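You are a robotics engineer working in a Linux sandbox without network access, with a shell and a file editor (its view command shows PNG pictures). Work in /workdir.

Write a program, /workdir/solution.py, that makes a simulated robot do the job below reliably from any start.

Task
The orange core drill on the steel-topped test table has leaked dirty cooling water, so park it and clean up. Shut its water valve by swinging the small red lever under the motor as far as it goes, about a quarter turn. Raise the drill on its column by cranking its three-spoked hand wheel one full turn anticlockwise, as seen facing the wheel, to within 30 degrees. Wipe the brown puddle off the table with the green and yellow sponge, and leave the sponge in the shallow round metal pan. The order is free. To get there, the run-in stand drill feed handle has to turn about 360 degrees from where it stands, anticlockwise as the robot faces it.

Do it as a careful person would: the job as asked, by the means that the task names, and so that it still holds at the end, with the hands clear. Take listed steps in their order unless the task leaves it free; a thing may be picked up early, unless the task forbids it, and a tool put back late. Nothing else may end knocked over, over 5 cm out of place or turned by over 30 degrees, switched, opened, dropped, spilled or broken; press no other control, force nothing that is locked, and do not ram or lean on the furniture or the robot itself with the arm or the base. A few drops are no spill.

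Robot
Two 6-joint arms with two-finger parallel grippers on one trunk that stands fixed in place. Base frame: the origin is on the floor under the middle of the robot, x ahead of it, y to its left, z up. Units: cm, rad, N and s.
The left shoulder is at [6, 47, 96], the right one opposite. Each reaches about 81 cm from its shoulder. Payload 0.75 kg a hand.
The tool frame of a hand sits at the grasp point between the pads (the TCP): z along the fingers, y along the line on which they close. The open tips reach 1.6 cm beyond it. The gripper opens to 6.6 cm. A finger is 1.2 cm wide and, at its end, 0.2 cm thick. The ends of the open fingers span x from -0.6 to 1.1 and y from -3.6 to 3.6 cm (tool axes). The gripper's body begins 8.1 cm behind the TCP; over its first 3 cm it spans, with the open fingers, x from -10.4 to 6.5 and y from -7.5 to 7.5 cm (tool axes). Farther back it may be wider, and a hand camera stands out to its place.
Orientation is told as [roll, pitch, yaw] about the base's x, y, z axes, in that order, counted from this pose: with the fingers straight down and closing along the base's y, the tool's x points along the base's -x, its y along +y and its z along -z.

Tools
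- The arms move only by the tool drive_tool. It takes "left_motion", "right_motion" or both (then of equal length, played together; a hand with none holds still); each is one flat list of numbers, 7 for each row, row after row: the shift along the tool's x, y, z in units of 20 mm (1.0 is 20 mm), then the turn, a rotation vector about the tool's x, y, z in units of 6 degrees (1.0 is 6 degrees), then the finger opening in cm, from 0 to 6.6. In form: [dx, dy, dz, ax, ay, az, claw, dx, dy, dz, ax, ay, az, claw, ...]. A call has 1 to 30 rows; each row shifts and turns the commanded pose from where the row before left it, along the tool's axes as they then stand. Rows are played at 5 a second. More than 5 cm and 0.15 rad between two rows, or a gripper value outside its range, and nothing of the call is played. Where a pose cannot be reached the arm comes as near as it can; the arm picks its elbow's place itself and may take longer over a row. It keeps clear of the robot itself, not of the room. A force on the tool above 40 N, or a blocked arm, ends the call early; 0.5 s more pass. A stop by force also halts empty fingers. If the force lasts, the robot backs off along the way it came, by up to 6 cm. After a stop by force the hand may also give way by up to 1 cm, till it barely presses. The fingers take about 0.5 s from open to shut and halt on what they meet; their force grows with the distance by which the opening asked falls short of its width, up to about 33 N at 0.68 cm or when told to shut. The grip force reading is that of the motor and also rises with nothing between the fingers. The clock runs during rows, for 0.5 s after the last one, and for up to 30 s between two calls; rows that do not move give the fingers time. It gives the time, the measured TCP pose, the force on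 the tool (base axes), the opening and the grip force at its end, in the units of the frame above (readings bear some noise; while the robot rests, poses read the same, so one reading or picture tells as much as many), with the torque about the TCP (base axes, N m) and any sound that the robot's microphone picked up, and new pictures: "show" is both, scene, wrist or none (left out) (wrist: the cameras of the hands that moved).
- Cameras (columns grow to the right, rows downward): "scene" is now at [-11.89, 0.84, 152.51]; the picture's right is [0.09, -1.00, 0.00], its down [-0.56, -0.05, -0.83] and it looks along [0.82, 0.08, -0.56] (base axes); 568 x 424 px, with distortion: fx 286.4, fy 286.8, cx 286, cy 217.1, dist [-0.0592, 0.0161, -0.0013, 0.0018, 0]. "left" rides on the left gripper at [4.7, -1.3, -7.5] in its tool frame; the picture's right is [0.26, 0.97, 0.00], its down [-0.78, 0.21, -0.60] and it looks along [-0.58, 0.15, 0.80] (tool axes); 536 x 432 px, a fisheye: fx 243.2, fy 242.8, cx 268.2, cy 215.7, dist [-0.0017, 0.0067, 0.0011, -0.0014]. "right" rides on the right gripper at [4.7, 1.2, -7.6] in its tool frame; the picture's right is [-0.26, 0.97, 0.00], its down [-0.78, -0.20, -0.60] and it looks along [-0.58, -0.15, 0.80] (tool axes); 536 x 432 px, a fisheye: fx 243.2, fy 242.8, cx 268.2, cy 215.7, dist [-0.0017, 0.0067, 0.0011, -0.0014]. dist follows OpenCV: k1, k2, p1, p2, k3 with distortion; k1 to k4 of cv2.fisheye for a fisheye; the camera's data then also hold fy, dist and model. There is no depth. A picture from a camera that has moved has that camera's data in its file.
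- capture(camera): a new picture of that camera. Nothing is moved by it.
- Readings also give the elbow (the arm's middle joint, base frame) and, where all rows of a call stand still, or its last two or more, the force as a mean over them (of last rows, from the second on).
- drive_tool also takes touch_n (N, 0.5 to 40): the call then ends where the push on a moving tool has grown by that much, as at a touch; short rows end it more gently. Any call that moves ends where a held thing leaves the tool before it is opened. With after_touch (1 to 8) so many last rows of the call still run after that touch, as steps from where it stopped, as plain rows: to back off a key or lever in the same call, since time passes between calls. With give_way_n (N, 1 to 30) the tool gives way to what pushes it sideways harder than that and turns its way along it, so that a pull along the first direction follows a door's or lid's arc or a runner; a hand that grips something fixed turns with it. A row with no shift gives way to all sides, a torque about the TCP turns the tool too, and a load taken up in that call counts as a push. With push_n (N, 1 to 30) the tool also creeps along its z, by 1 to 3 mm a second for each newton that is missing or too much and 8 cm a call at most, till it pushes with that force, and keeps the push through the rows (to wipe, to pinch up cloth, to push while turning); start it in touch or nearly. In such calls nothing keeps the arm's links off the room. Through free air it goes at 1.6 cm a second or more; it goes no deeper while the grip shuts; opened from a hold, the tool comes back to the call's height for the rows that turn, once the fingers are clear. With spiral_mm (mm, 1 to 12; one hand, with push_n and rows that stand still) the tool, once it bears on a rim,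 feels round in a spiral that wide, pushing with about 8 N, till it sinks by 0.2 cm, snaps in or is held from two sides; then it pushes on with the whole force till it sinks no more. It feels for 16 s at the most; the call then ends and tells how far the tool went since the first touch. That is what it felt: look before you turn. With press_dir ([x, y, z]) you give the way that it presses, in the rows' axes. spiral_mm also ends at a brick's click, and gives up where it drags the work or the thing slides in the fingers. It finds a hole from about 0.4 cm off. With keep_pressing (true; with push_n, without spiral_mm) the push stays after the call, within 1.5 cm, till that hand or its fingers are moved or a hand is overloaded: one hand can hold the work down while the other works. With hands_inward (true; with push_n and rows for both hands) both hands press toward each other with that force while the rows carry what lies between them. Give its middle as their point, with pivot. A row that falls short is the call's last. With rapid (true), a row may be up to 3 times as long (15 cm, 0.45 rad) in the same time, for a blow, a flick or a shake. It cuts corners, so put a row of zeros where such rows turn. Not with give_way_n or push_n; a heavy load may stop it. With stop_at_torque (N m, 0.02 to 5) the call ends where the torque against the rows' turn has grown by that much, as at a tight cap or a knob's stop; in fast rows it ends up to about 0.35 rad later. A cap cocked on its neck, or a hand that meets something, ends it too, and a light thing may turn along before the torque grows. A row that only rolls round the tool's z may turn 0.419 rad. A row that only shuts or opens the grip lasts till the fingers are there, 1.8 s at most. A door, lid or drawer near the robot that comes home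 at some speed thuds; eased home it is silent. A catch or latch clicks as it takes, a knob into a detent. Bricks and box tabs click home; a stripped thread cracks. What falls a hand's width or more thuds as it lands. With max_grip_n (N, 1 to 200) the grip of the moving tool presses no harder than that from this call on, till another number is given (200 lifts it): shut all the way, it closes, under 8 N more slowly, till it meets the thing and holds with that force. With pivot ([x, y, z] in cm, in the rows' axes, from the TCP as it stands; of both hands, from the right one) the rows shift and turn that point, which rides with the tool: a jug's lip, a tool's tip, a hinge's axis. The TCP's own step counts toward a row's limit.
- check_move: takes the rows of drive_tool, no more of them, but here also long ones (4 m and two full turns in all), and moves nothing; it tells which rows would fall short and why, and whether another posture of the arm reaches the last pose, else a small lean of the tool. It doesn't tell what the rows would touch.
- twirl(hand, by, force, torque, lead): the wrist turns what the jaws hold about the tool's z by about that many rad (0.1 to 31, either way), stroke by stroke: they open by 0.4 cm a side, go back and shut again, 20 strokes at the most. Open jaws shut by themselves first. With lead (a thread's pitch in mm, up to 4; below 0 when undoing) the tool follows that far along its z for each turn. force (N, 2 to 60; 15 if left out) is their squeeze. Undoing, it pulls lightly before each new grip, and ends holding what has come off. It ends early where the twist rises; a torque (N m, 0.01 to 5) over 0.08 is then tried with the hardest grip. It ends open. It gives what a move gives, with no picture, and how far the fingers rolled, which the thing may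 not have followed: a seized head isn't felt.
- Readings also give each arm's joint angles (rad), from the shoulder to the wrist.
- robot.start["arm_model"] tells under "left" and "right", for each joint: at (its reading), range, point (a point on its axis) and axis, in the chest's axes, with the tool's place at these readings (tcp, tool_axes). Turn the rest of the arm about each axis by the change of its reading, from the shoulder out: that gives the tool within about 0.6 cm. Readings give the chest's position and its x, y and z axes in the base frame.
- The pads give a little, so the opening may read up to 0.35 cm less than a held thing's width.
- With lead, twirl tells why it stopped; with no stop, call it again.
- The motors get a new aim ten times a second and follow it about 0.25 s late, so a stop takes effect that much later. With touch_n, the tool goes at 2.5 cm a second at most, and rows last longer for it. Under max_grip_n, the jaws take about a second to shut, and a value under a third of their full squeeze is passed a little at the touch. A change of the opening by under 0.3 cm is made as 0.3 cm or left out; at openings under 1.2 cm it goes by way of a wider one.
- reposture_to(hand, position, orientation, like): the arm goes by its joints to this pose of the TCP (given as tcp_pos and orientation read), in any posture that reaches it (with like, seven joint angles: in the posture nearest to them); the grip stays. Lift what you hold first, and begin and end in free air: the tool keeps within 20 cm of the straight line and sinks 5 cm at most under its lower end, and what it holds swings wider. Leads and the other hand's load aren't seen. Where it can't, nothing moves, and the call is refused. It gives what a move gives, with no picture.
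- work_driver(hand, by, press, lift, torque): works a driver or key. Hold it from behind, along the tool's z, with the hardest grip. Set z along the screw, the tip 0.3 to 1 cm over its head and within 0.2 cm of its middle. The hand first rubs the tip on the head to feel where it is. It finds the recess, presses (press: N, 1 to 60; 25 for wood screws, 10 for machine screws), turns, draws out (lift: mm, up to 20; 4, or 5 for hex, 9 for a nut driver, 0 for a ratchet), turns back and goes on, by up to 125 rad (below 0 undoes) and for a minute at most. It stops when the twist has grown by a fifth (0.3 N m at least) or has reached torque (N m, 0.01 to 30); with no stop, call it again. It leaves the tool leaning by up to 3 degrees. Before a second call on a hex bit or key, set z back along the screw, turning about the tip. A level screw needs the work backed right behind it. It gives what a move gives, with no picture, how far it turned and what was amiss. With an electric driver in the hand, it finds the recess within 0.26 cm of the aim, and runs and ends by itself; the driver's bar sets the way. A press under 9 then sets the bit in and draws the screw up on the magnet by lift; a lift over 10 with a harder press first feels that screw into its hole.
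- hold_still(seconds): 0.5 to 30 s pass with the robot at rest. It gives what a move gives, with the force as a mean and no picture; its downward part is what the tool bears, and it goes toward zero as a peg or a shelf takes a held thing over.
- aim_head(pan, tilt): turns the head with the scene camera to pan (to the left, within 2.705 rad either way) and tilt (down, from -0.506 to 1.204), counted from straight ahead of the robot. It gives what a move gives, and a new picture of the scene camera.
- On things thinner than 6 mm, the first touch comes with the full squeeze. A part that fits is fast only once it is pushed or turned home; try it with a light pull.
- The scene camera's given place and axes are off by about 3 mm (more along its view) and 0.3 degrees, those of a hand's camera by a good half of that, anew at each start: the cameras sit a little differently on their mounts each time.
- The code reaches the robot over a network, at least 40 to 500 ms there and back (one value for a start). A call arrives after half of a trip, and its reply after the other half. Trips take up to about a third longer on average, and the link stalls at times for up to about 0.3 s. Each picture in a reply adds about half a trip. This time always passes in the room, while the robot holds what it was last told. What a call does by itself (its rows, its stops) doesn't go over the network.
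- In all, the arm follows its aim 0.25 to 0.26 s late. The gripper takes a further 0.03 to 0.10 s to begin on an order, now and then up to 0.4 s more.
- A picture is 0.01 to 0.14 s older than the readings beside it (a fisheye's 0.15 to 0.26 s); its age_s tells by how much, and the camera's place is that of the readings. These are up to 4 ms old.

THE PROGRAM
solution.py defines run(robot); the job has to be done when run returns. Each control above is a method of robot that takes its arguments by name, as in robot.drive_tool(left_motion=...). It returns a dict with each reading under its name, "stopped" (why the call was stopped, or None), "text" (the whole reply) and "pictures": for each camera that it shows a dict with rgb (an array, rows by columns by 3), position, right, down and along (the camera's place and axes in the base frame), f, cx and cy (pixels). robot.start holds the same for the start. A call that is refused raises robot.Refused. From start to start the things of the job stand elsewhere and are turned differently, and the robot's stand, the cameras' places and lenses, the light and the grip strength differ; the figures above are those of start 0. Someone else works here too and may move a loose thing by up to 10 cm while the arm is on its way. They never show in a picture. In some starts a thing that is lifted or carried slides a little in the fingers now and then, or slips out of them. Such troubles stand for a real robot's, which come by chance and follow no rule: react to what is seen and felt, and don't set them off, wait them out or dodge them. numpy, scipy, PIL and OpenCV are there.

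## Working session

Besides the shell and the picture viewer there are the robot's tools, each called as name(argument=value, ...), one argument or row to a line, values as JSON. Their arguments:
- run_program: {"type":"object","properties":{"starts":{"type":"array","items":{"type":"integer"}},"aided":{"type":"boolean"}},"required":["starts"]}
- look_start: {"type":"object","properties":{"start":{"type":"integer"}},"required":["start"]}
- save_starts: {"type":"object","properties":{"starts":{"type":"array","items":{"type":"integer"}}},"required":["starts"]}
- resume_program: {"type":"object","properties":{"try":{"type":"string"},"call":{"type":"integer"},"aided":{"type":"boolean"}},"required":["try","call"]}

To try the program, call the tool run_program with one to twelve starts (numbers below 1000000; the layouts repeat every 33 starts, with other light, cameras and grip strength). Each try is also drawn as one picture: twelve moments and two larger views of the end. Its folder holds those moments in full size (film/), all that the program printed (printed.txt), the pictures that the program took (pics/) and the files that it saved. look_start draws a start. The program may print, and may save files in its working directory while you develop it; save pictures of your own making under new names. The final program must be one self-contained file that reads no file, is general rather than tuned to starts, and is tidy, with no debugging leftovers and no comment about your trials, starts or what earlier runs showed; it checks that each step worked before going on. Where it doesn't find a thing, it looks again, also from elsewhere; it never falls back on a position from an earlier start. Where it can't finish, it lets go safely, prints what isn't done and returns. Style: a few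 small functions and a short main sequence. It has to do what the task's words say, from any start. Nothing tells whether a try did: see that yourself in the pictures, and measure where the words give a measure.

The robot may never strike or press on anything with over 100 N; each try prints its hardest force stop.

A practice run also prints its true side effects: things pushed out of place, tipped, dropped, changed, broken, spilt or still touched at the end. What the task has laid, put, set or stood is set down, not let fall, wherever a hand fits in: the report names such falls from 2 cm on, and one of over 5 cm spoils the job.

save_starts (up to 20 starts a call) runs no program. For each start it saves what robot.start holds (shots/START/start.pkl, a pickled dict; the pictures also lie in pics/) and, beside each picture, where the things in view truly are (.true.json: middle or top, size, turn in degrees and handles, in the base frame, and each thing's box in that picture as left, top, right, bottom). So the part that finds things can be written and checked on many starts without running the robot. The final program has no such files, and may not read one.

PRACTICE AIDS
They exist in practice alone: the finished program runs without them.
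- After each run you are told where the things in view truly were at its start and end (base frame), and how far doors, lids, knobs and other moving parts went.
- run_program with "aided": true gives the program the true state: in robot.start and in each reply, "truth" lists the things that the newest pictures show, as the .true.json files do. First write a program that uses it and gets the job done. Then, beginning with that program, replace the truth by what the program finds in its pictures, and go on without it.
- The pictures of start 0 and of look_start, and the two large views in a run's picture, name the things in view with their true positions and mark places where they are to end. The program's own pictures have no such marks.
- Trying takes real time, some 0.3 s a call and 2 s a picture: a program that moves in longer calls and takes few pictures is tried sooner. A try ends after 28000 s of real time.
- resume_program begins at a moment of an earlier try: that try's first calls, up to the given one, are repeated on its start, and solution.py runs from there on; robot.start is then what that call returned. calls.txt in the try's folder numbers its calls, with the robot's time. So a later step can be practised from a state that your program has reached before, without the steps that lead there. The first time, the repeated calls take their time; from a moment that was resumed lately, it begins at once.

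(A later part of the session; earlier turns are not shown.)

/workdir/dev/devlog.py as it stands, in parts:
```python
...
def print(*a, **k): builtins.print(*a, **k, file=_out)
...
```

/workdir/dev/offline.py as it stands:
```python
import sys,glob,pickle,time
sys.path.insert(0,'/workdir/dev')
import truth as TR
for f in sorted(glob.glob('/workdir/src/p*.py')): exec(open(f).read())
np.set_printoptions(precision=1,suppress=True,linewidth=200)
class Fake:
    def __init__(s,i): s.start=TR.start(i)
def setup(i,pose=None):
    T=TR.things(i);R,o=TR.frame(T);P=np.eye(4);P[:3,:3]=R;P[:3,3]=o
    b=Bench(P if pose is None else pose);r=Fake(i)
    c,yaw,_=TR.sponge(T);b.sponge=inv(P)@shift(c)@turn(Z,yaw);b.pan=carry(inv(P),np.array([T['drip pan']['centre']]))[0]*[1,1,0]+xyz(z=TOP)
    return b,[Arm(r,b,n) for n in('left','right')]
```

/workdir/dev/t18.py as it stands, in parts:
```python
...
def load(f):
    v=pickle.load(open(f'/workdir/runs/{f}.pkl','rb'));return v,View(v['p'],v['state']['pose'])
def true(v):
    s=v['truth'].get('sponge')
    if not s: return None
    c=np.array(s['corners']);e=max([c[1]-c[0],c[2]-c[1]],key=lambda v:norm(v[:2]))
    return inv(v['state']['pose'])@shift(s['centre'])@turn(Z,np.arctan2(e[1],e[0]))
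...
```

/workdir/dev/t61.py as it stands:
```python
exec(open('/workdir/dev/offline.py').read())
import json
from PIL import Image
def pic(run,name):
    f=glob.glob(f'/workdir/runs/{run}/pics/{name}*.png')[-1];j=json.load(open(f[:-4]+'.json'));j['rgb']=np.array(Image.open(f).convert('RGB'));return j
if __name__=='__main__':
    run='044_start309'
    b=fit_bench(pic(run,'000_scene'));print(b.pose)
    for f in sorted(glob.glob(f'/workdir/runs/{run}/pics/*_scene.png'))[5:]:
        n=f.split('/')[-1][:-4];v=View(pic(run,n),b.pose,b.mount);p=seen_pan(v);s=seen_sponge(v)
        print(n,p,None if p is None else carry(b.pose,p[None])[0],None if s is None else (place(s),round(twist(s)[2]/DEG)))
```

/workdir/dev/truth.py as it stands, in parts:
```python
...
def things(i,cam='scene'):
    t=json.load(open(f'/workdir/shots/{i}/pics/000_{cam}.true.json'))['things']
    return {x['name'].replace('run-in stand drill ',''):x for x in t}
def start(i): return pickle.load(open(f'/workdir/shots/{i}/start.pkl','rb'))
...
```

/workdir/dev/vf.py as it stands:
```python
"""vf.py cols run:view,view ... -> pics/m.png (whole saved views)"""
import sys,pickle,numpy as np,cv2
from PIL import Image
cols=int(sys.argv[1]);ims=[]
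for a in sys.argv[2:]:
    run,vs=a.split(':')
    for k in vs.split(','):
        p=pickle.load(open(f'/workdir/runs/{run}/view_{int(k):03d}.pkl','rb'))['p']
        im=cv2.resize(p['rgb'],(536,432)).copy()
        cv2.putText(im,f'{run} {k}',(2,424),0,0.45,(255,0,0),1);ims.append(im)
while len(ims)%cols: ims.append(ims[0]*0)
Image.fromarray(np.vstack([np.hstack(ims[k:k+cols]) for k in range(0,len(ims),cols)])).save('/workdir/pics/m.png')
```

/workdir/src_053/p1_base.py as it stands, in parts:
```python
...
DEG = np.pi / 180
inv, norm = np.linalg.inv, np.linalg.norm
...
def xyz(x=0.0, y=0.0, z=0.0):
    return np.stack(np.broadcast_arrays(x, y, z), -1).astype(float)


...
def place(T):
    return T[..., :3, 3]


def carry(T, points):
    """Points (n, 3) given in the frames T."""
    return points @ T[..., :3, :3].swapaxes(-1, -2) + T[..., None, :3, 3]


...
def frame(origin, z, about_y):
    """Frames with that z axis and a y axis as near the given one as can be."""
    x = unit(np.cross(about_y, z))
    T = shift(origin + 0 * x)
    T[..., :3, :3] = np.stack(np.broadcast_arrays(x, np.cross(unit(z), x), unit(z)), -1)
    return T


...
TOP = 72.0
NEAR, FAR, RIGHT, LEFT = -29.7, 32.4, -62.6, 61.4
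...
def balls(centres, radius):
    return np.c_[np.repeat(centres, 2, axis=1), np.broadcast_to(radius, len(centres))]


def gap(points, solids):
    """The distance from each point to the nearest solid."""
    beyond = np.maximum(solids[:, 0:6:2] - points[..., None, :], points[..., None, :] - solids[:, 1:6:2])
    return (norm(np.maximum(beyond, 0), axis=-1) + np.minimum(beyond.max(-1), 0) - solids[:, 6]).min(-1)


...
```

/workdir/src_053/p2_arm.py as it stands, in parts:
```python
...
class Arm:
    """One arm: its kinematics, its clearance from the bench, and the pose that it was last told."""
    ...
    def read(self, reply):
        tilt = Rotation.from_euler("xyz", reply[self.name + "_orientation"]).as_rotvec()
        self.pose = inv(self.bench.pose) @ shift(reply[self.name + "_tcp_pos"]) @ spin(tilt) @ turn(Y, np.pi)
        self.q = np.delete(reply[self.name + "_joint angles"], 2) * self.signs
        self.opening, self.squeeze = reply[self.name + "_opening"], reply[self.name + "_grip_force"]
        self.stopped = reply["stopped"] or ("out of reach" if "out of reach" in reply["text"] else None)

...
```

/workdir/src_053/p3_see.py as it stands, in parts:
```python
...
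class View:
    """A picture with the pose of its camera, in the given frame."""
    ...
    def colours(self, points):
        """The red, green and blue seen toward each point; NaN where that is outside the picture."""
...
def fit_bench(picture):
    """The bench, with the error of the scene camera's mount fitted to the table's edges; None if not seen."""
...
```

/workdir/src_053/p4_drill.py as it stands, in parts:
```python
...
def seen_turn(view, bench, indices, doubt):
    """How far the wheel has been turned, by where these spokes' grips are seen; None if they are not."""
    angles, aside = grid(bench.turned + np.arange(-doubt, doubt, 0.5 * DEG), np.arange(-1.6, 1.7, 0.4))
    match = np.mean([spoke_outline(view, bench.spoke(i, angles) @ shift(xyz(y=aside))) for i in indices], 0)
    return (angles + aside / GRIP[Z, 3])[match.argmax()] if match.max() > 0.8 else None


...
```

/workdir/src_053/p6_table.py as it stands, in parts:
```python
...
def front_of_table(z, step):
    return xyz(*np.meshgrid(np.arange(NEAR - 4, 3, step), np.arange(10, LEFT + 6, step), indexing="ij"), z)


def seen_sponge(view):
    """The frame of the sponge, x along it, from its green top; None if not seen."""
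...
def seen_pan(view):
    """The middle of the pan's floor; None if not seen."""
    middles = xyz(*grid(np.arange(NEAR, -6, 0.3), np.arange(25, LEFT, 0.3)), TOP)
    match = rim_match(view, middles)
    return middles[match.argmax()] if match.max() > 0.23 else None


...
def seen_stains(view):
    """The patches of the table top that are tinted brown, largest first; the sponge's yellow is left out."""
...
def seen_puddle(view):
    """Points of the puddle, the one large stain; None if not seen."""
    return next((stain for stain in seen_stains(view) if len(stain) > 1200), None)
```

View /workdir/pics/m.png

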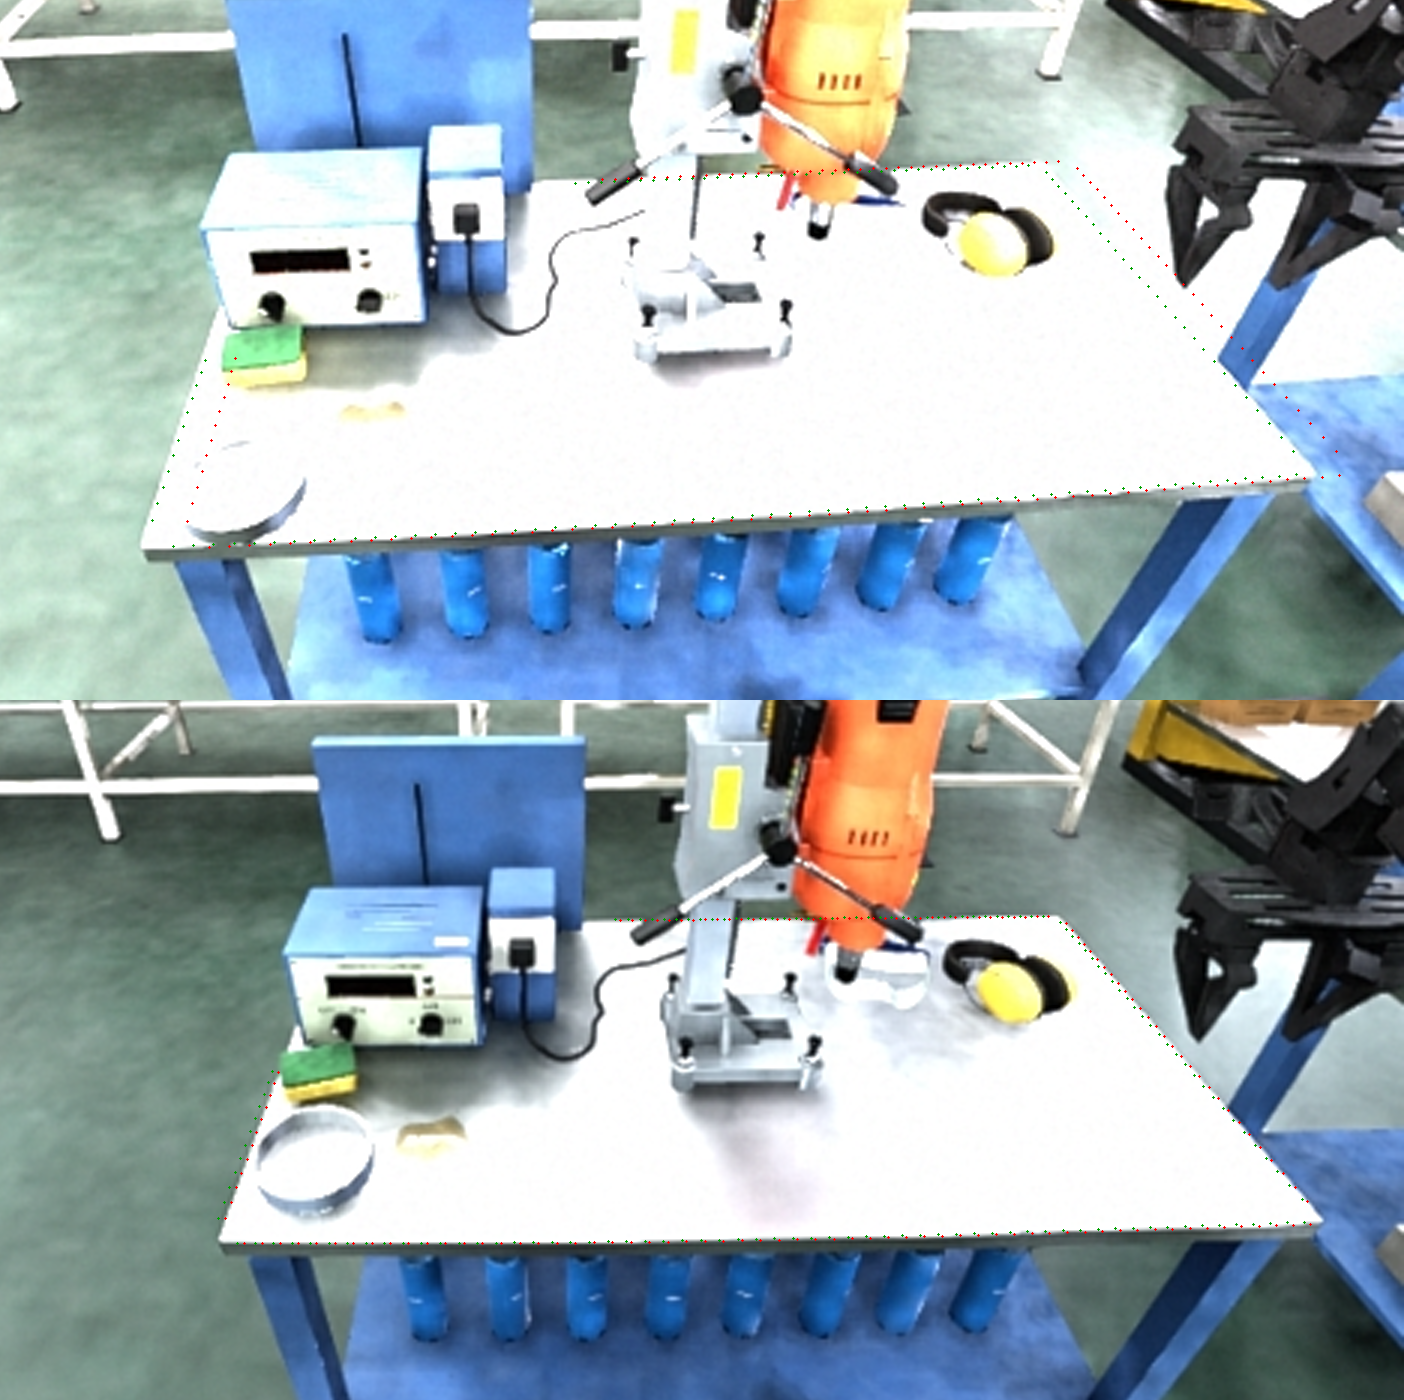

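```bash
cd /workdir; cat src/p7_sponge.py src/p8_clean.py; grep -n -E "view .*(clean|survey|look|sponge|dirt)|> seen_(pud|dirt|pan|sponge)|pan_|hold" runs/053_start451/log.txt | cut -c1-160
```

```text
# ---------------------------------------------------------------- planning the work with the sponge

PINCH, SPREAD, CARRY, DEPTH = 3.6, 4.0, 4.6, 2.45
CORNER = shift(xyz(0.85, 0, 1.6))
ALL_ROUND = np.arange(0, 360, 10) * DEG
OUTLINE = xyz(*grid(np.linspace(-4.6, 4.6, 5), np.linspace(-3.1, 3.1, 4)), 1.2)


def holding(tilt, height=-DEPTH):
    """The poses, in the sponge's frame, of a tool on its way to hold it: the fingertips that high over its top."""
    back = shift(xyz(z=-np.add(height, DEPTH) / np.cos(tilt)))
    return shift(xyz(-0.3, 0, SPONGE[Z] / 2 - DEPTH)) @ turn(Y, np.pi - tilt) @ inv(CORNER) @ back


def pressing(yaw, tilt):
    """The poses of a tool whose fingertips rest on the sponge's top, in the sponge's frame."""
    return turn(Z, yaw) @ shift(xyz(0.5, 0, SPONGE[Z] / 2)) @ turn(Y, np.pi - tilt) @ inv(TIP)


def sponge_room(bench, paths):
    """The least room round the sponge on each path of frames."""
    points = carry(paths, OUTLINE)
    room = np.minimum(gap(points, bench.solids(without=["sponge"])), gap(carry(bench.pose, points), TRUNK) + 1)
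    return room.min((-1, -2))


def wipes(bench, stain):
    """Paths of a sponge that goes sideways over the near part of the stain and back over the far part.

    Their corners are drawn in where they would meet the pan."""
    paths = []
    for facing in turn(Z, ALL_ROUND):
        seen, pan = carry(inv(facing), stain), carry(inv(facing), bench.pan[None])
        (near, right, _), (far, left, _) = seen.min(0) + xyz(3.0, -0.5), seen.max(0) - xyz(3.0, -0.5)
        corners = xyz([near, near, far, far], [right, left, left, right], TOP + SPONGE[Z] / 2)
        apart = np.copysign(np.maximum(np.abs(corners - pan) - SPONGE / 2, 0.01), corners - pan) * xyz(1, 1)
        corners += unit(apart) * np.clip(PAN_RADIUS - norm(apart, axis=1, keepdims=True), 0, 2.5)
        paths.append(facing @ shift(corners))
    return np.array(paths)


def lays(bench):
    """Paths, of one frame each, of a sponge that lies in the pan: in its middle, unless the trunk overhangs that."""
    offsets = xyz(*grid([-1.1, 0, 1.1], [-1.1, 0, 1.1]))
    room = np.minimum(gap(carry(bench.pose, bench.pan + offsets + xyz(z=6)), TRUNK), 4.5)
    spot = bench.pan + offsets[np.argmax(room - 0.1 * norm(offsets, axis=1))]
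    return shift(spot + xyz(z=SPONGE[Z] / 2 + 0.3)) @ turn(Z, ALL_ROUND[:, None])


def ferrying(start, goals, bow):
    """The frames of a sponge on a bowed way to over each goal, just high enough to pass the pan's rim."""
    share = np.linspace(1, 0, 5)[:, None]
    back, yaw = (place(start) - place(goals))[:, None] * xyz(1, 1), twist(inv(goals) @ start)[:, Z, None]
    by = back * share + np.cross([0, 0, bow], back) * np.sin(np.pi * share)
    return lifted(shift(by) @ goals[:, None] @ turn(Z, yaw * share.T), CARRY)


def rate_held(arm, tilt, paths):
    """How freely the held sponge can follow each path."""
    ease = arm.rate(paths @ holding(tilt), arm.bench.solids(without=["sponge"]), PINCH, beyond=-2)
    return ease + 0.05 * np.minimum(sponge_room(arm.bench, paths), 0)


def rate_onward(arm, tilt, paths, later=1.0):
    """For each heading of the held sponge: the worth of the best of these paths that it is readily turned to."""
    return maximum_filter1d(np.minimum(rate_held(arm, tilt, paths), later), 13, mode="wrap")


def plan_ferry(arm, tilt, start, paths):
    """The way there and the frames of the best of these paths, from which the pan can still be reached."""
    enough, plans = np.minimum(3 * rate_onward(arm, tilt, lays(arm.bench)), 0.7), []
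    for bow in (0, -0.35, 0.35):
        ways = ferrying(start, paths[:, 0], bow)
        worth = np.minimum(rate_held(arm, tilt, np.concatenate([ways, paths], 1)), enough)
        worth -= 0.1 * norm(twist(inv(start) @ paths[:, 0]), axis=1) + 0.15 * abs(bow)
        plans += zip(worth, ways, paths)
    return max(plans, key=lambda plan: plan[0])[1:]


def plan_holds(arm, sponges):
    """For each frame of the sponge: the worth, the end and the tilt of the best way to take it."""
    bench, plans = arm.bench, []
    onward = shift((bench.puddle.mean(0) - place(sponges))[:, None] * xyz(1, 1) * xyz(*[[0, 0, 0.2, 0.4]] * 3))
    free = (sponge_room(bench, lifted(onward @ sponges[:, None], [2, CARRY, CARRY, CARRY])) + 0.5) / 2
    for tilt in np.arange(15, 36, 5) * DEG:
        rest = rate_onward(arm, tilt, wipes(bench, bench.puddle), rate_onward(arm, tilt, lays(bench)))
        for end in (0, np.pi):
            paths = sponges[:, None] @ turn(Z, end) @ holding(tilt, [6, 2, -DEPTH])
            pick = np.minimum(arm.rate(paths, bench.solids(without=["sponge"]), WIDE, beyond=-2), free)
            later = np.interp(twist(sponges)[:, Z] + end, ALL_ROUND, rest, period=2 * np.pi)
            worth = 0.8 * np.minimum(pick, 3 * later) + 0.2 * np.minimum(pick, later)
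            plans.append(np.broadcast_arrays(worth, end, tilt))
    plans = np.array(plans)
    return plans[plans[:, 0].argmax(0), :, np.arange(len(sponges))]


def plan_nudge(arm):
    """The frames in which the sponge is slid and turned to where it is easier to take, and the tool's pose on it."""
    bench = arm.bench
    x, y, yaw = grid([-2.5, -1.2, 0, 1.2], np.arange(-9, 4, 3), np.arange(-75, 76, 15) * DEG)
    shifts = shift(xyz(x, y)[:, None] * np.array([0, 0.4, 0.7, 0.9, 1])[:, None])
    paths = shifts @ bench.sponge @ turn(Z, yaw[:, None] * np.array([0, 0.1, 0.4, 0.7, 1]))
    clear = sponge_room(bench, paths) > min(0.3, sponge_room(bench, bench.sponge[None]) - 0.1)
    clear &= place(paths)[:, -1, Y] < max(LEFT - 4, place(bench.sponge)[Y] + 0.1)
    paths, effort = paths[clear], norm([2 * x, y, 4 * yaw], axis=0)[clear]
    worth = np.clip(plan_holds(arm, paths[:, -1])[:, 0], 0, 0.65)
    worth -= 0.012 * effort + 0.03 * (worth < 0.2) * norm(place(paths[:, -1]) - bench.puddle.mean(0), axis=1)
    presses = pressing(*grid(ALL_ROUND, [25 * DEG, 35 * DEG, 45 * DEG]))
    for k in np.argsort(-worth)[:40]:
        poses = np.concatenate([paths[k, :1] @ presses[:, None] @ STAND_OFF, paths[k] @ presses[:, None]], 1)
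        ease = arm.rate(poses, bench.solids(without=["sponge"]), SPREAD, beyond=-1)
        if ease.max() > 0.1:
            return paths[k], presses[ease.argmax()]
    raise Failed("the sponge is out of reach")
# ---------------------------------------------------------------- cleaning up

def lookouts(arm):
    """Takes the arm home, then to places over the table, and gives the pictures that can be had from each."""
    for spot in (None, xyz(-14, 50, TOP), xyz(-20, 38, TOP), xyz(-10, 58, TOP)):
        if spot is None:
            arm.go_home()
        else:
            poses = shift(spot) @ pressing(*grid(ALL_ROUND, [0, 15 * DEG, 30 * DEG])) @ shift(xyz(z=-20))
            ease = arm.rate(poses[:, None], arm.bench.solids(), WIDE)
            if ease.max() <= 0:
                continue
            arm.travel(poses[ease.argmax()])
        yield scene_view(arm.robot, arm.bench)
        yield hand_view(arm)


def survey(arm):
    """Finds where the sponge and the pan are now, and the puddle if that has not been seen yet."""
    bench, missing = arm.bench, {"sponge": seen_sponge, "pan": seen_pan}
    for view in lookouts(arm):
        if bench.puddle is None:
            bench.puddle = bench.dirt = seen_puddle(view)
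        for name, find in list(missing.items()):
            found = find(view)
            if found is not None:
                setattr(bench, name, found)
                del missing[name]
        if not missing and bench.puddle is not None:
            return
    raise Failed(f"the {' and the '.join(missing) or 'puddle'} could not be found")


def seen_dirt(arm):
    """The brown water that is left where the puddle was, apart from what the pan mirrors; None if there is none."""
    points = np.vstack(seen_stains(scene_view(arm.robot, arm.bench)) + [np.empty((0, 3))])
    points = points[gap(points, balls(arm.bench.puddle[::25], 0)) < 1.5]
    points = points[norm(points - arm.bench.pan, axis=1) > PAN_RADIUS + 2.5]
    return points if len(points) > 50 else None


def pan_moved(arm):
    """Looks whether the pan has been put elsewhere, and takes note of where."""
    pan = seen_pan(scene_view(arm.robot, arm.bench))
    moved = pan is not None and norm(pan - arm.bench.pan) > 1.5
    if moved:
        arm.bench.pan = pan
    return moved


def approach(arm, sponge, look):
    """Comes to this pose in the sponge's frame, and gives that frame as the arm's camera tells it."""
    arm.travel(sponge @ look)
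    view = hand_view(arm)
    seen = seen_sponge(view)
    if seen is not None:
        moved, yaw = place(seen - sponge), wrap(twist(inv(sponge) @ seen)[Z], np.pi)
        if norm(moved) < 4 and abs(yaw) < 15 * DEG:
            return fit_sponge(view, shift(moved) @ sponge @ turn(Z, yaw))
    raise Failed("the sponge is no longer where it was")


def nudge(arm):
    """Slides and turns the sponge under the fingertips."""
    frames, press = plan_nudge(arm)
    felt = approach(arm, frames[0], lifted(press @ STAND_OFF, 1))
    path = shift(place(felt - frames[0])) @ frames @ press
    arm.grip(SPREAD)
    arm.move(lifted(path[0], 0.5), 0.4)
    arm.glide(*lifted(path, -1.7), step=0.8)
    arm.move(lifted(arm.pose, 4), 1.0)


def touches_pan(bench):
    return norm((carry(bench.sponge, OUTLINE) - bench.pan)[:, :2], axis=1).min() < PAN_RADIUS + 1.3


def rake(arm):
    """Draws a sponge that may lean on the pan's rim off it, to the side where most of it lies."""
    bench = arm.bench
    out = (place(bench.sponge) - bench.pan) * xyz(1, 1)
    inward, outward = ([3, 3, 1, -1], [8, 2.2, 1, 0.7]), ([1, 1, 7, 13.5], [8, 2.6, 2.6, 1.3])
    radii, heights = inward if norm(out) < PAN_RADIUS else outward
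    line = shift(bench.pan + np.outer(radii, unit(out)) + xyz(z=heights))
    paths = line @ pressing(*grid(ALL_ROUND, [0, 15 * DEG, 30 * DEG]))[:, None]
    path = paths[arm.rate(paths, bench.solids(without=["sponge"]), WIDE, beyond=-2).argmax()]
    arm.travel(path[0])
    arm.grip(2.0)
    for pose in [*path, lifted(path[-1], 5)]:
        arm.move(pose, 0.6)


def check_hold(arm):
    if arm.squeeze < 4.5:
        raise Failed("the sponge is not held")


def stir(arm):
    """Moves the fingertips once round a small circle."""
    circle = shift(1.3 * xyz(np.cos(ALL_ROUND[::4]), np.sin(ALL_ROUND[::4]))) @ arm.pose
    arm.glide(*map(arm.pointing, circle), arm.aim)


def lies_flat(arm, sponge, within):
    """Whether the sponge is seen in this frame, neither lifted nor tilted by more than that."""
    with suppress(Failed):
        off = inv(sponge) @ fit_sponge(hand_view(arm), sponge)
        return norm(twist(off)[:2]) < within and place(off)[Z] < 1.5
    return False


def release(arm, tilt, sponge):
    """Lets go of the sponge. If it stays wedged between the fingers or clings to one, it is put down again."""
    low = arm.pose
    arm.let_go()
    for _ in range(4):
        if lies_flat(arm, sponge, 9 * DEG):
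            return
        arm.grip(SPREAD)
        if arm.squeeze > 2:
            arm.move(low, 0.4, step=0.6)
            arm.let_go()
        else:
            arm.move(sponge @ holding(tilt, -1.2), 0.5, step=0.6)
            stir(arm)
            arm.move(lifted(arm.pose, 4), 1.0)
            arm.grip(WIDE)
    raise Failed("the sponge does not lie flat")


def sink(arm, goal):
    """Steers the corners of the fingertips to their place at this pose."""
    by = place((goal - arm.pose) @ CORNER)
    by -= arm.pose[:3, Z] * min(by @ arm.pose[:3, Z], 0)  # drawing back would bring the joints' backlash into play
    arm.glide(arm.pointing(shift(by) @ arm.pose), step=0.5)


def take(arm, end, tilt):
    """Grips the sponge. The jaws barely span it, and a finger that catches on its edge would roll it over.

    Gives the shift from where things are to where the arm reckons them."""
    sponge = arm.bench.sponge @ turn(Z, end)
    felt = approach(arm, sponge, holding(tilt, 6))
    arm.move(felt @ holding(tilt, 3.5), 0.4)
    for step, height in enumerate([2, 1, 0.35, 0.35, 0.35]):
        sink(arm, felt @ holding(tilt, height))
        felt = fit_sponge(hand_view(arm), felt)
        if step > 1 and abs(place(inv(felt) @ arm.pose @ CORNER)[Y]) < 0.06:
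            break
    sink(arm, felt @ holding(tilt, -1.3))
    if not lies_flat(arm, felt, 2.5 * DEG):
        release(arm, tilt, felt)
        raise Failed("a finger caught on the sponge's edge")
    arm.glide(arm.pointing(felt @ holding(tilt)), step=0.5)
    arm.grip(PINCH)
    check_hold(arm)
    return shift(place(felt - sponge))


def ferry(arm, tilt, error, paths):
    """Carries the held sponge to over the start of the best of these paths, and gives the tool's poses on that path."""
    way, path = plan_ferry(arm, tilt, inv(error) @ arm.pose @ inv(holding(tilt)), paths)
    for pose in error @ way @ holding(tilt):
        if not arm.move(pose, 0.7):
            raise Failed("the sponge could not be carried")
        check_hold(arm)
    return error @ path @ holding(tilt)


def wipe(arm, tilt, error):
    """Rubs the sponge twice round over the dirt, pressed lightly onto the table."""
    for _ in range(3):
        path = ferry(arm, tilt, error, wipes(arm.bench, arm.bench.dirt))
        if not pan_moved(arm):
            break
    arm.move(path[0], 0.5)
    for pose in lifted(np.r_[path, path], -1.3):
        if not arm.glide(pose, step=1.2):
            arm.glide(pose, step=1.2)
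        check_hold(arm)


def over_pan(arm, tilt, error):
    """Carries the sponge over the pan, wherever that is seen now, and gives the tool's pose for laying it in."""
    bench = arm.bench
    for _ in range(5):
        goal = ferry(arm, tilt, error, lays(bench))[0]
        if pan_moved(arm):
            continue
        off = pan_offset(hand_view(arm), bench.pan + place(error))
        if off is None:
            ferry(arm, tilt, error, wipes(bench, bench.puddle))  # out of the way, for a better look
            if not pan_moved(arm):
                return ferry(arm, tilt, error, lays(bench))[0]
        elif norm(off) < 1.2:
            return shift(off) @ goal
        else:
            error = shift(off) @ error
    raise Failed("the pan was not found")


def lay(arm, tilt, goal):
    """Sets the sponge down in the pan. Stirring gets it off the rim and leaves room all round for letting go."""
    arm.move(lifted(goal, 3.5), 0.3)
    arm.move(goal, 0.5)
    sponge = arm.pose @ inv(holding(tilt))
    stir(arm)
    release(arm, tilt, sponge)


def use_sponge(arm, end, tilt):
    """Takes the sponge, wipes until the table is clean and lays the sponge in the pan, or else back on the table."""
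    bench, error = arm.bench, take(arm, end, tilt)
    low = place(arm.pose)[Z]
    try:
        for _ in range(3):
            if bench.dirt is not None:
                wipe(arm, tilt, error)
            goal = over_pan(arm, tilt, error)
            bench.dirt = seen_dirt(arm)
            if bench.dirt is None:
                break
    except Failed:
        check_hold(arm)
        with suppress(Failed):
            ferry(arm, tilt, error, wipes(bench, bench.puddle))
        arm.move(lifted(arm.pose, low - place(arm.pose)[Z]))
        release(arm, tilt, arm.pose @ inv(holding(tilt)))
        raise
    lay(arm, tilt, goal)


def clean_up(arm):
    """Looks and acts by turns, till the sponge is seen in the pan and the table clean."""
    bench, laid, mishap = arm.bench, False, None
    for attempt in range(10):
        survey(arm)
        if laid and norm((place(bench.sponge) - bench.pan)[:2]) < 3:
            bench.dirt = seen_dirt(arm)
            if bench.dirt is None:
                return
        worth, *hold = plan_holds(arm, bench.sponge[None])[0]
        try:
            laid = False
            if mishap and touches_pan(bench):
                rake(arm)
            elif worth < max(0.35 - 0.08 * attempt, 0.05):
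                nudge(arm)
            else:
                use_sponge(arm, *hold)
                laid = True
            mishap = None
        except Failed as failure:
            mishap = failure
        arm.let_go()
    raise Failed(mishap or "the table is not clean, or the sponge not in the pan")
3:   > seen_puddle 2845
364:      view 53 scene scene_view<lookouts<survey<clean_up<carry_out 
365:   > seen_sponge [-4.9 52.7 73.6] -90
366:   > seen_pan None
367:      view 54 left hand_view<lookouts<survey<clean_up<carry_out 
368:   > seen_pan None
371:      view 55 scene scene_view<lookouts<survey<clean_up<carry_out 
372:   > seen_pan None
373:      view 56 left hand_view<lookouts<survey<clean_up<carry_out 
374:   > seen_pan [-21.6  52.3  72. ]
375:   > hold -1.21 end 0 tilt 35
379:      view 57 left hand_view<approach<nudge<clean_up<carry_out 
380:   > seen_sponge [-3.9 52.8 73.6] -85
393:      view 58 scene scene_view<lookouts<survey<clean_up<carry_out 
394:   > seen_sponge [-7.7 56.3 73.6] -9
395:   > seen_pan None
396:      view 59 left hand_view<lookouts<survey<clean_up<carry_out 
397:   > seen_pan None
400:      view 60 scene scene_view<lookouts<survey<clean_up<carry_out 
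401:   > seen_pan None
402:      view 61 left hand_view<lookouts<survey<clean_up<carry_out 
403:   > seen_pan [-21.6  52.   72. ]
404:   > hold 0.53 end 180 tilt 30
406:      view 62 left hand_view<approach<take<use_sponge<clean_up 
407:   > seen_sponge [-6.6 56.2 73.6] -9
411:      view 63 left hand_view<take<use_sponge<clean_up<carry_out 
414:      view 64 left hand_view<take<use_sponge<clean_up<carry_out 
417:      view 65 left hand_view<take<use_sponge<clean_up<carry_out 
420:      view 66 left hand_view<lies_flat<take<use_sponge 
431:      view 67 scene scene_view<pan_moved<wipe<use_sponge 
432:   > seen_pan [-22.8  52.   72. ]
433:   > pan_moved False
449:      view 68 scene scene_view<pan_moved<over_pan<use_sponge 
450:   > seen_pan [-23.1  52.3  72. ]
451:   > pan_moved True
454:      view 69 scene scene_view<pan_moved<over_pan<use_sponge 
455:   > seen_pan None
456:   > pan_moved False
457:      view 70 left hand_view<over_pan<use_sponge<clean_up<carry_out 
458:   > pan_offset [ 0.5 -0.5 -0. ]
459:      view 71 scene scene_view<seen_dirt<use_sponge<clean_up 
460:   > seen_dirt None
467:      view 72 left hand_view<lies_flat<release<lay<use_sponge 
476:      view 73 scene scene_view<lookouts<survey<clean_up<carry_out 
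477:   > seen_sponge [-23.3  52.3  73.6] 24
478:   > seen_pan [-23.1  52.   72. ]
479:      view 74 scene scene_view<seen_dirt<clean_up<carry_out 
480:   > seen_dirt None
```

```bash
cd /workdir; cat > dev/t77.py <<'E'
exec(open('/workdir/dev/t61.py').read().split("if __name__")[0])
import os
from multiprocessing import Pool
def one(i):
    p=TR.start(i)['pictures']['scene'];f=fit_bench(p);v=View(p,f.pose,f.mount)
    T=TR.things(i);R,o=TR.frame(T);P=np.eye(4);P[:3,:3]=R;P[:3,3]=o
    M=inv(P)@f.pose
    s=seen_puddle(v);pan=seen_pan(v);sp=seen_sponge(v)
    tp=carry(inv(f.pose),np.array([T['drip pan']['centre']]))[0];ts=carry(inv(f.pose),np.array([T['sponge']['centre']]))[0]
    plane=front_of_table(TOP,0.5);c=v.colours(plane)
    near=None if s is None else (c.min(0)[gap(plane,balls(s[::25],0))<2]>245).mean()
    return dict(i=i,n=None if s is None else len(s),box=None if s is None else np.r_[carry(M,s).min(0)[:2],carry(M,s).max(0)[:2]],near=near,
       pan=None if pan is None else norm((pan-tp)[:2]),sp=None if sp is None else norm((place(sp)-ts)[:2]),ph=seen_turn(v,f,range(3),60*DEG))
if __name__=='__main__':
    res=Pool(2).map(one,sorted(int(d) for d in os.listdir('/workdir/shots') if d.isdigit()))
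    pickle.dump(res,open('/workdir/dev/t77.pkl','wb'))
    for l in range(33):
        print(l,' | '.join('%d n%s c%s%s%s%s'%(r['i'],r['n'],'-' if r['near'] is None else '%.2f'%r['near'],'' if r['pan'] is not None and r['pan']<1.2 else ' PAN %s'%r['pan'],'' if r['sp'] is not None and r['sp']<1.5 else ' SP %s'%r['sp'],'' if r['ph'] is not None and abs(r['ph'])<4*DEG else ' PH %s'%(r['ph'] and round(r['ph']/DEG))) for r in res if r['i']%33==l))
E
time python3 dev/t77.py; python3 -c "
import json;print([t['name'] for t in json.load(open('/workdir/shots/451/pics/000_scene.true.json'))['things']])"
```

```text
0 0 n2722 c0.00 PAN 1.2029054699375406 | 1023 n2295 c0.07 PAN 1.7190430640965229 | 1056 n2429 c0.17 PAN 1.6040047804782294 | 1089 n2691 c0.09
1 1 n2467 c0.12 | 1024 n2696 c0.00 PAN 1.2036396227843134 | 1057 n2538 c0.05 PAN 1.4892862665766584 | 1090 n2619 c0.00
2 2 n2693 c0.06 | 1025 n2670 c0.10 | 1058 n2553 c0.08 | 1091 n2677 c0.05
3 3 n2511 c0.13 | 1026 n2685 c0.02 | 1059 n2648 c0.06 PAN 1.3119988198638597 | 1092 n2584 c0.11 PAN 1.3119519332426515
4 4 n2800 c0.11 | 1027 n2675 c0.07 | 1060 n2596 c0.21 | 1093 n2780 c0.14
5 5 n2510 c0.00 PAN 1.3038067070203223 | 1028 n2641 c0.00 | 1061 n2787 c0.15 | 1094 n2822 c0.00 PAN 1.226263022915365
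6 6 n2763 c0.00 | 1029 n2874 c0.00 PAN 1.2013751628950844 | 1062 n2776 c0.00 | 1095 n2769 c0.08
7 7 n2484 c0.07 | 1030 n2459 c0.12 | 1063 n1794 c0.29 | 1096 n2505 c0.01
8 8 n2846 c0.01 | 1031 n2659 c0.00 PAN 1.2491386646903502 | 1064 n2474 c0.03 | 1097 n2844 c0.12 PAN 1.260550542889889
9 9 n2564 c0.00 | 1032 n2437 c0.13 | 1065 n2770 c0.13 PAN 1.3710692555790278 | 1098 n2863 c0.11 PAN 1.3961225097636139
10 10 n2520 c0.13 | 1000 n2482 c0.00 | 1033 n2509 c0.02 | 1066 n2288 c0.00 | 1099 n2411 c0.00
11 11 n2441 c0.17 | 1001 n2424 c0.16 | 1034 n2428 c0.00 | 1067 n2296 c0.00
12 12 n2625 c0.00 PAN 1.5675399857160202 | 1002 n2829 c0.00 PAN 1.6697382345480345 | 1035 n2673 c0.00 | 1068 n2554 c0.02
13 13 n2552 c0.15 | 1003 n2534 c0.06 | 1036 n2326 c0.05 | 1069 n2651 c0.03 PAN 1.6175083618640456
14 14 n2722 c0.00 | 1004 n2538 c0.00 | 1037 n2710 c0.13 | 1070 n1887 c0.07
15 15 n2439 c0.15 | 1005 n2661 c0.00 | 1038 n2701 c0.00 | 1071 n1914 c0.16
16 16 n2221 c0.16 | 1006 n2666 c0.05 | 1039 n2669 c0.16 PAN 1.6096691370352003 | 1072 n2667 c0.17
17 17 n2656 c0.00 | 1007 n2718 c0.00 | 1040 n2669 c0.17 PAN 1.3354245909776874 | 1073 n2494 c0.00
18 18 n2631 c0.12 | 1008 n2685 c0.14 | 1041 n2870 c0.01 | 1074 n2433 c0.09
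19 19 n2441 c0.15 | 1009 n2593 c0.00 | 1042 n2600 c0.01 PAN 1.5957208597082362 | 1075 n2129 c0.10
20 20 n2705 c0.12 | 1010 n2883 c0.00 | 1043 n2562 c0.13 | 1076 n2650 c0.08
21 21 n2652 c0.06 | 1011 n2507 c0.15 PAN 1.23594153754234 | 1044 n2576 c0.04 | 1077 n2350 c0.00 PAN 1.7142597823568795 SP 1.508895345738191
22 22 n2711 c0.00 | 451 n2183 c0.18 PAN 2.722089840184795 PH None | 1012 n2678 c0.12 | 1045 n2751 c0.01 | 1078 n2428 c0.03
23 23 n2714 c0.00 | 1013 n2715 c0.19 | 1046 n2290 c0.11 | 1079 n2569 c0.00
24 24 n2038 c0.13 | 1014 n2323 c0.00 | 1047 n2003 c0.12 PAN 1.4813894543231259 | 1080 n2249 c0.13
25 25 n2302 c0.17 PAN 1.2569826635584902 | 1015 n2549 c0.00 | 1048 n2521 c0.02 | 1081 n2441 c0.00
26 26 n2549 c0.00 | 1016 n2779 c0.02 | 1049 n2585 c0.00 | 1082 n2530 c0.00 PAN 1.5482990845248483
27 27 n2641 c0.00 | 1017 n2675 c0.00 | 1050 n2590 c0.10 | 1083 n2676 c0.00 PAN 1.2253972890561529
28 28 n2606 c0.00 | 1018 n2721 c0.00 | 1051 n2688 c0.13 | 1084 n2535 c0.00
29 29 n2625 c0.00 | 1019 n2604 c0.10 | 1052 n6405 c0.12 | 1085 n2790 c0.11
30 30 n2476 c0.13 | 1020 n2444 c0.07 | 1053 n2489 c0.04 | 1086 n2411 c0.09
31 31 n2391 c0.20 PAN 1.5858082466376096 | 1021 n2357 c0.00 PAN 1.466738561893857 | 1054 n2483 c0.18 PAN 1.3007718867543074 | 1087 n2613 c0.17 PAN 1.454778439099155
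32 32 n2703 c0.00 | 1022 n2634 c0.00 PAN 1.213842865588388 | 1055 n5509 c0.11 | 1088 n2119 c0.10
['run-in stand drill water valve', 'run-in stand drill feed handle', 'sponge', 'drip pan']
real	1m14.410s
user	2m19.083s
sys	0m4.497s
```

```bash
cd /workdir; python3 dev/vf.py 3 053_start451:53,56,61,70,72,74
```

```text
(no output)
```

View /workdir/pics/m.png

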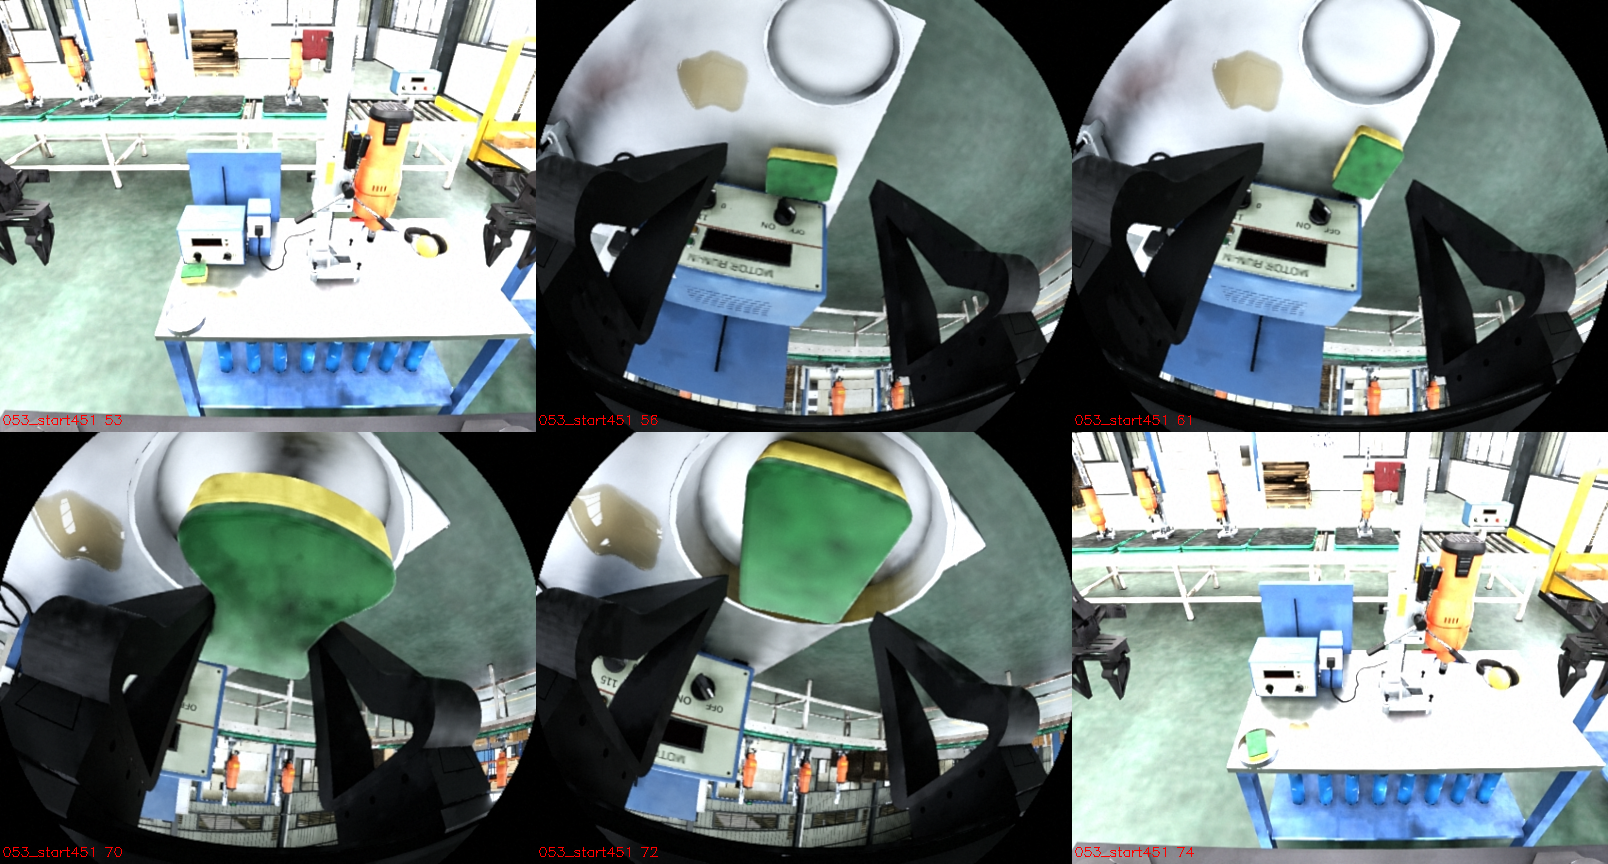

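```bash
cd /workdir; cat > dev/t78.py <<'E'
exec(open('/workdir/dev/t61.py').read().split("if __name__")[0])
ims=[]
def top(v,step=0.2):
    x,y=np.meshgrid(np.arange(3,NEAR-4,-step),np.arange(LEFT+4,12,-step),indexing='ij')
    return np.uint8(np.nan_to_num(np.moveaxis(v.colours(xyz(x,y,TOP)),0,-1))).copy()
def draw(im,pts,c,step=0.2):
    uv=np.int32(np.c_[(LEFT+4-pts[:,1])/step,(3-pts[:,0])/step]);cv2.polylines(im,[cv2.convexHull(uv)],True,c,1)
if __name__=='__main__':
  for i in map(int,sys.argv[1:]):
    S=TR.start(i);p=S['pictures']['scene'];f=fit_bench(p);v=View(p,f.pose,f.mount)
    a=Arm(Fake(i),f,'left');h=View(S['pictures']['left'],f.pose,a.mount)
    pair=[]
    for w in(v,h):
        im=top(w)
        for k,s in enumerate(seen_stains(w)): draw(im,s,(255,0,0) if k==0 else (0,0,255))
        cv2.putText(im,str(i),(2,12),0,0.45,(255,0,0),1);pair.append(im)
    ims.append(np.vstack(pair))
  while len(ims)%5: ims.append(ims[0]*0)
  Image.fromarray(np.vstack([np.hstack(ims[k:k+5]) for k in range(0,len(ims),5)])).save('/workdir/pics/m.png')
E
python3 dev/t78.py 451 1052 1055 1063 1070 1071 1047 24 1075 1088 1066 1067 1046 1090 1031
```

```text
(no output)
```

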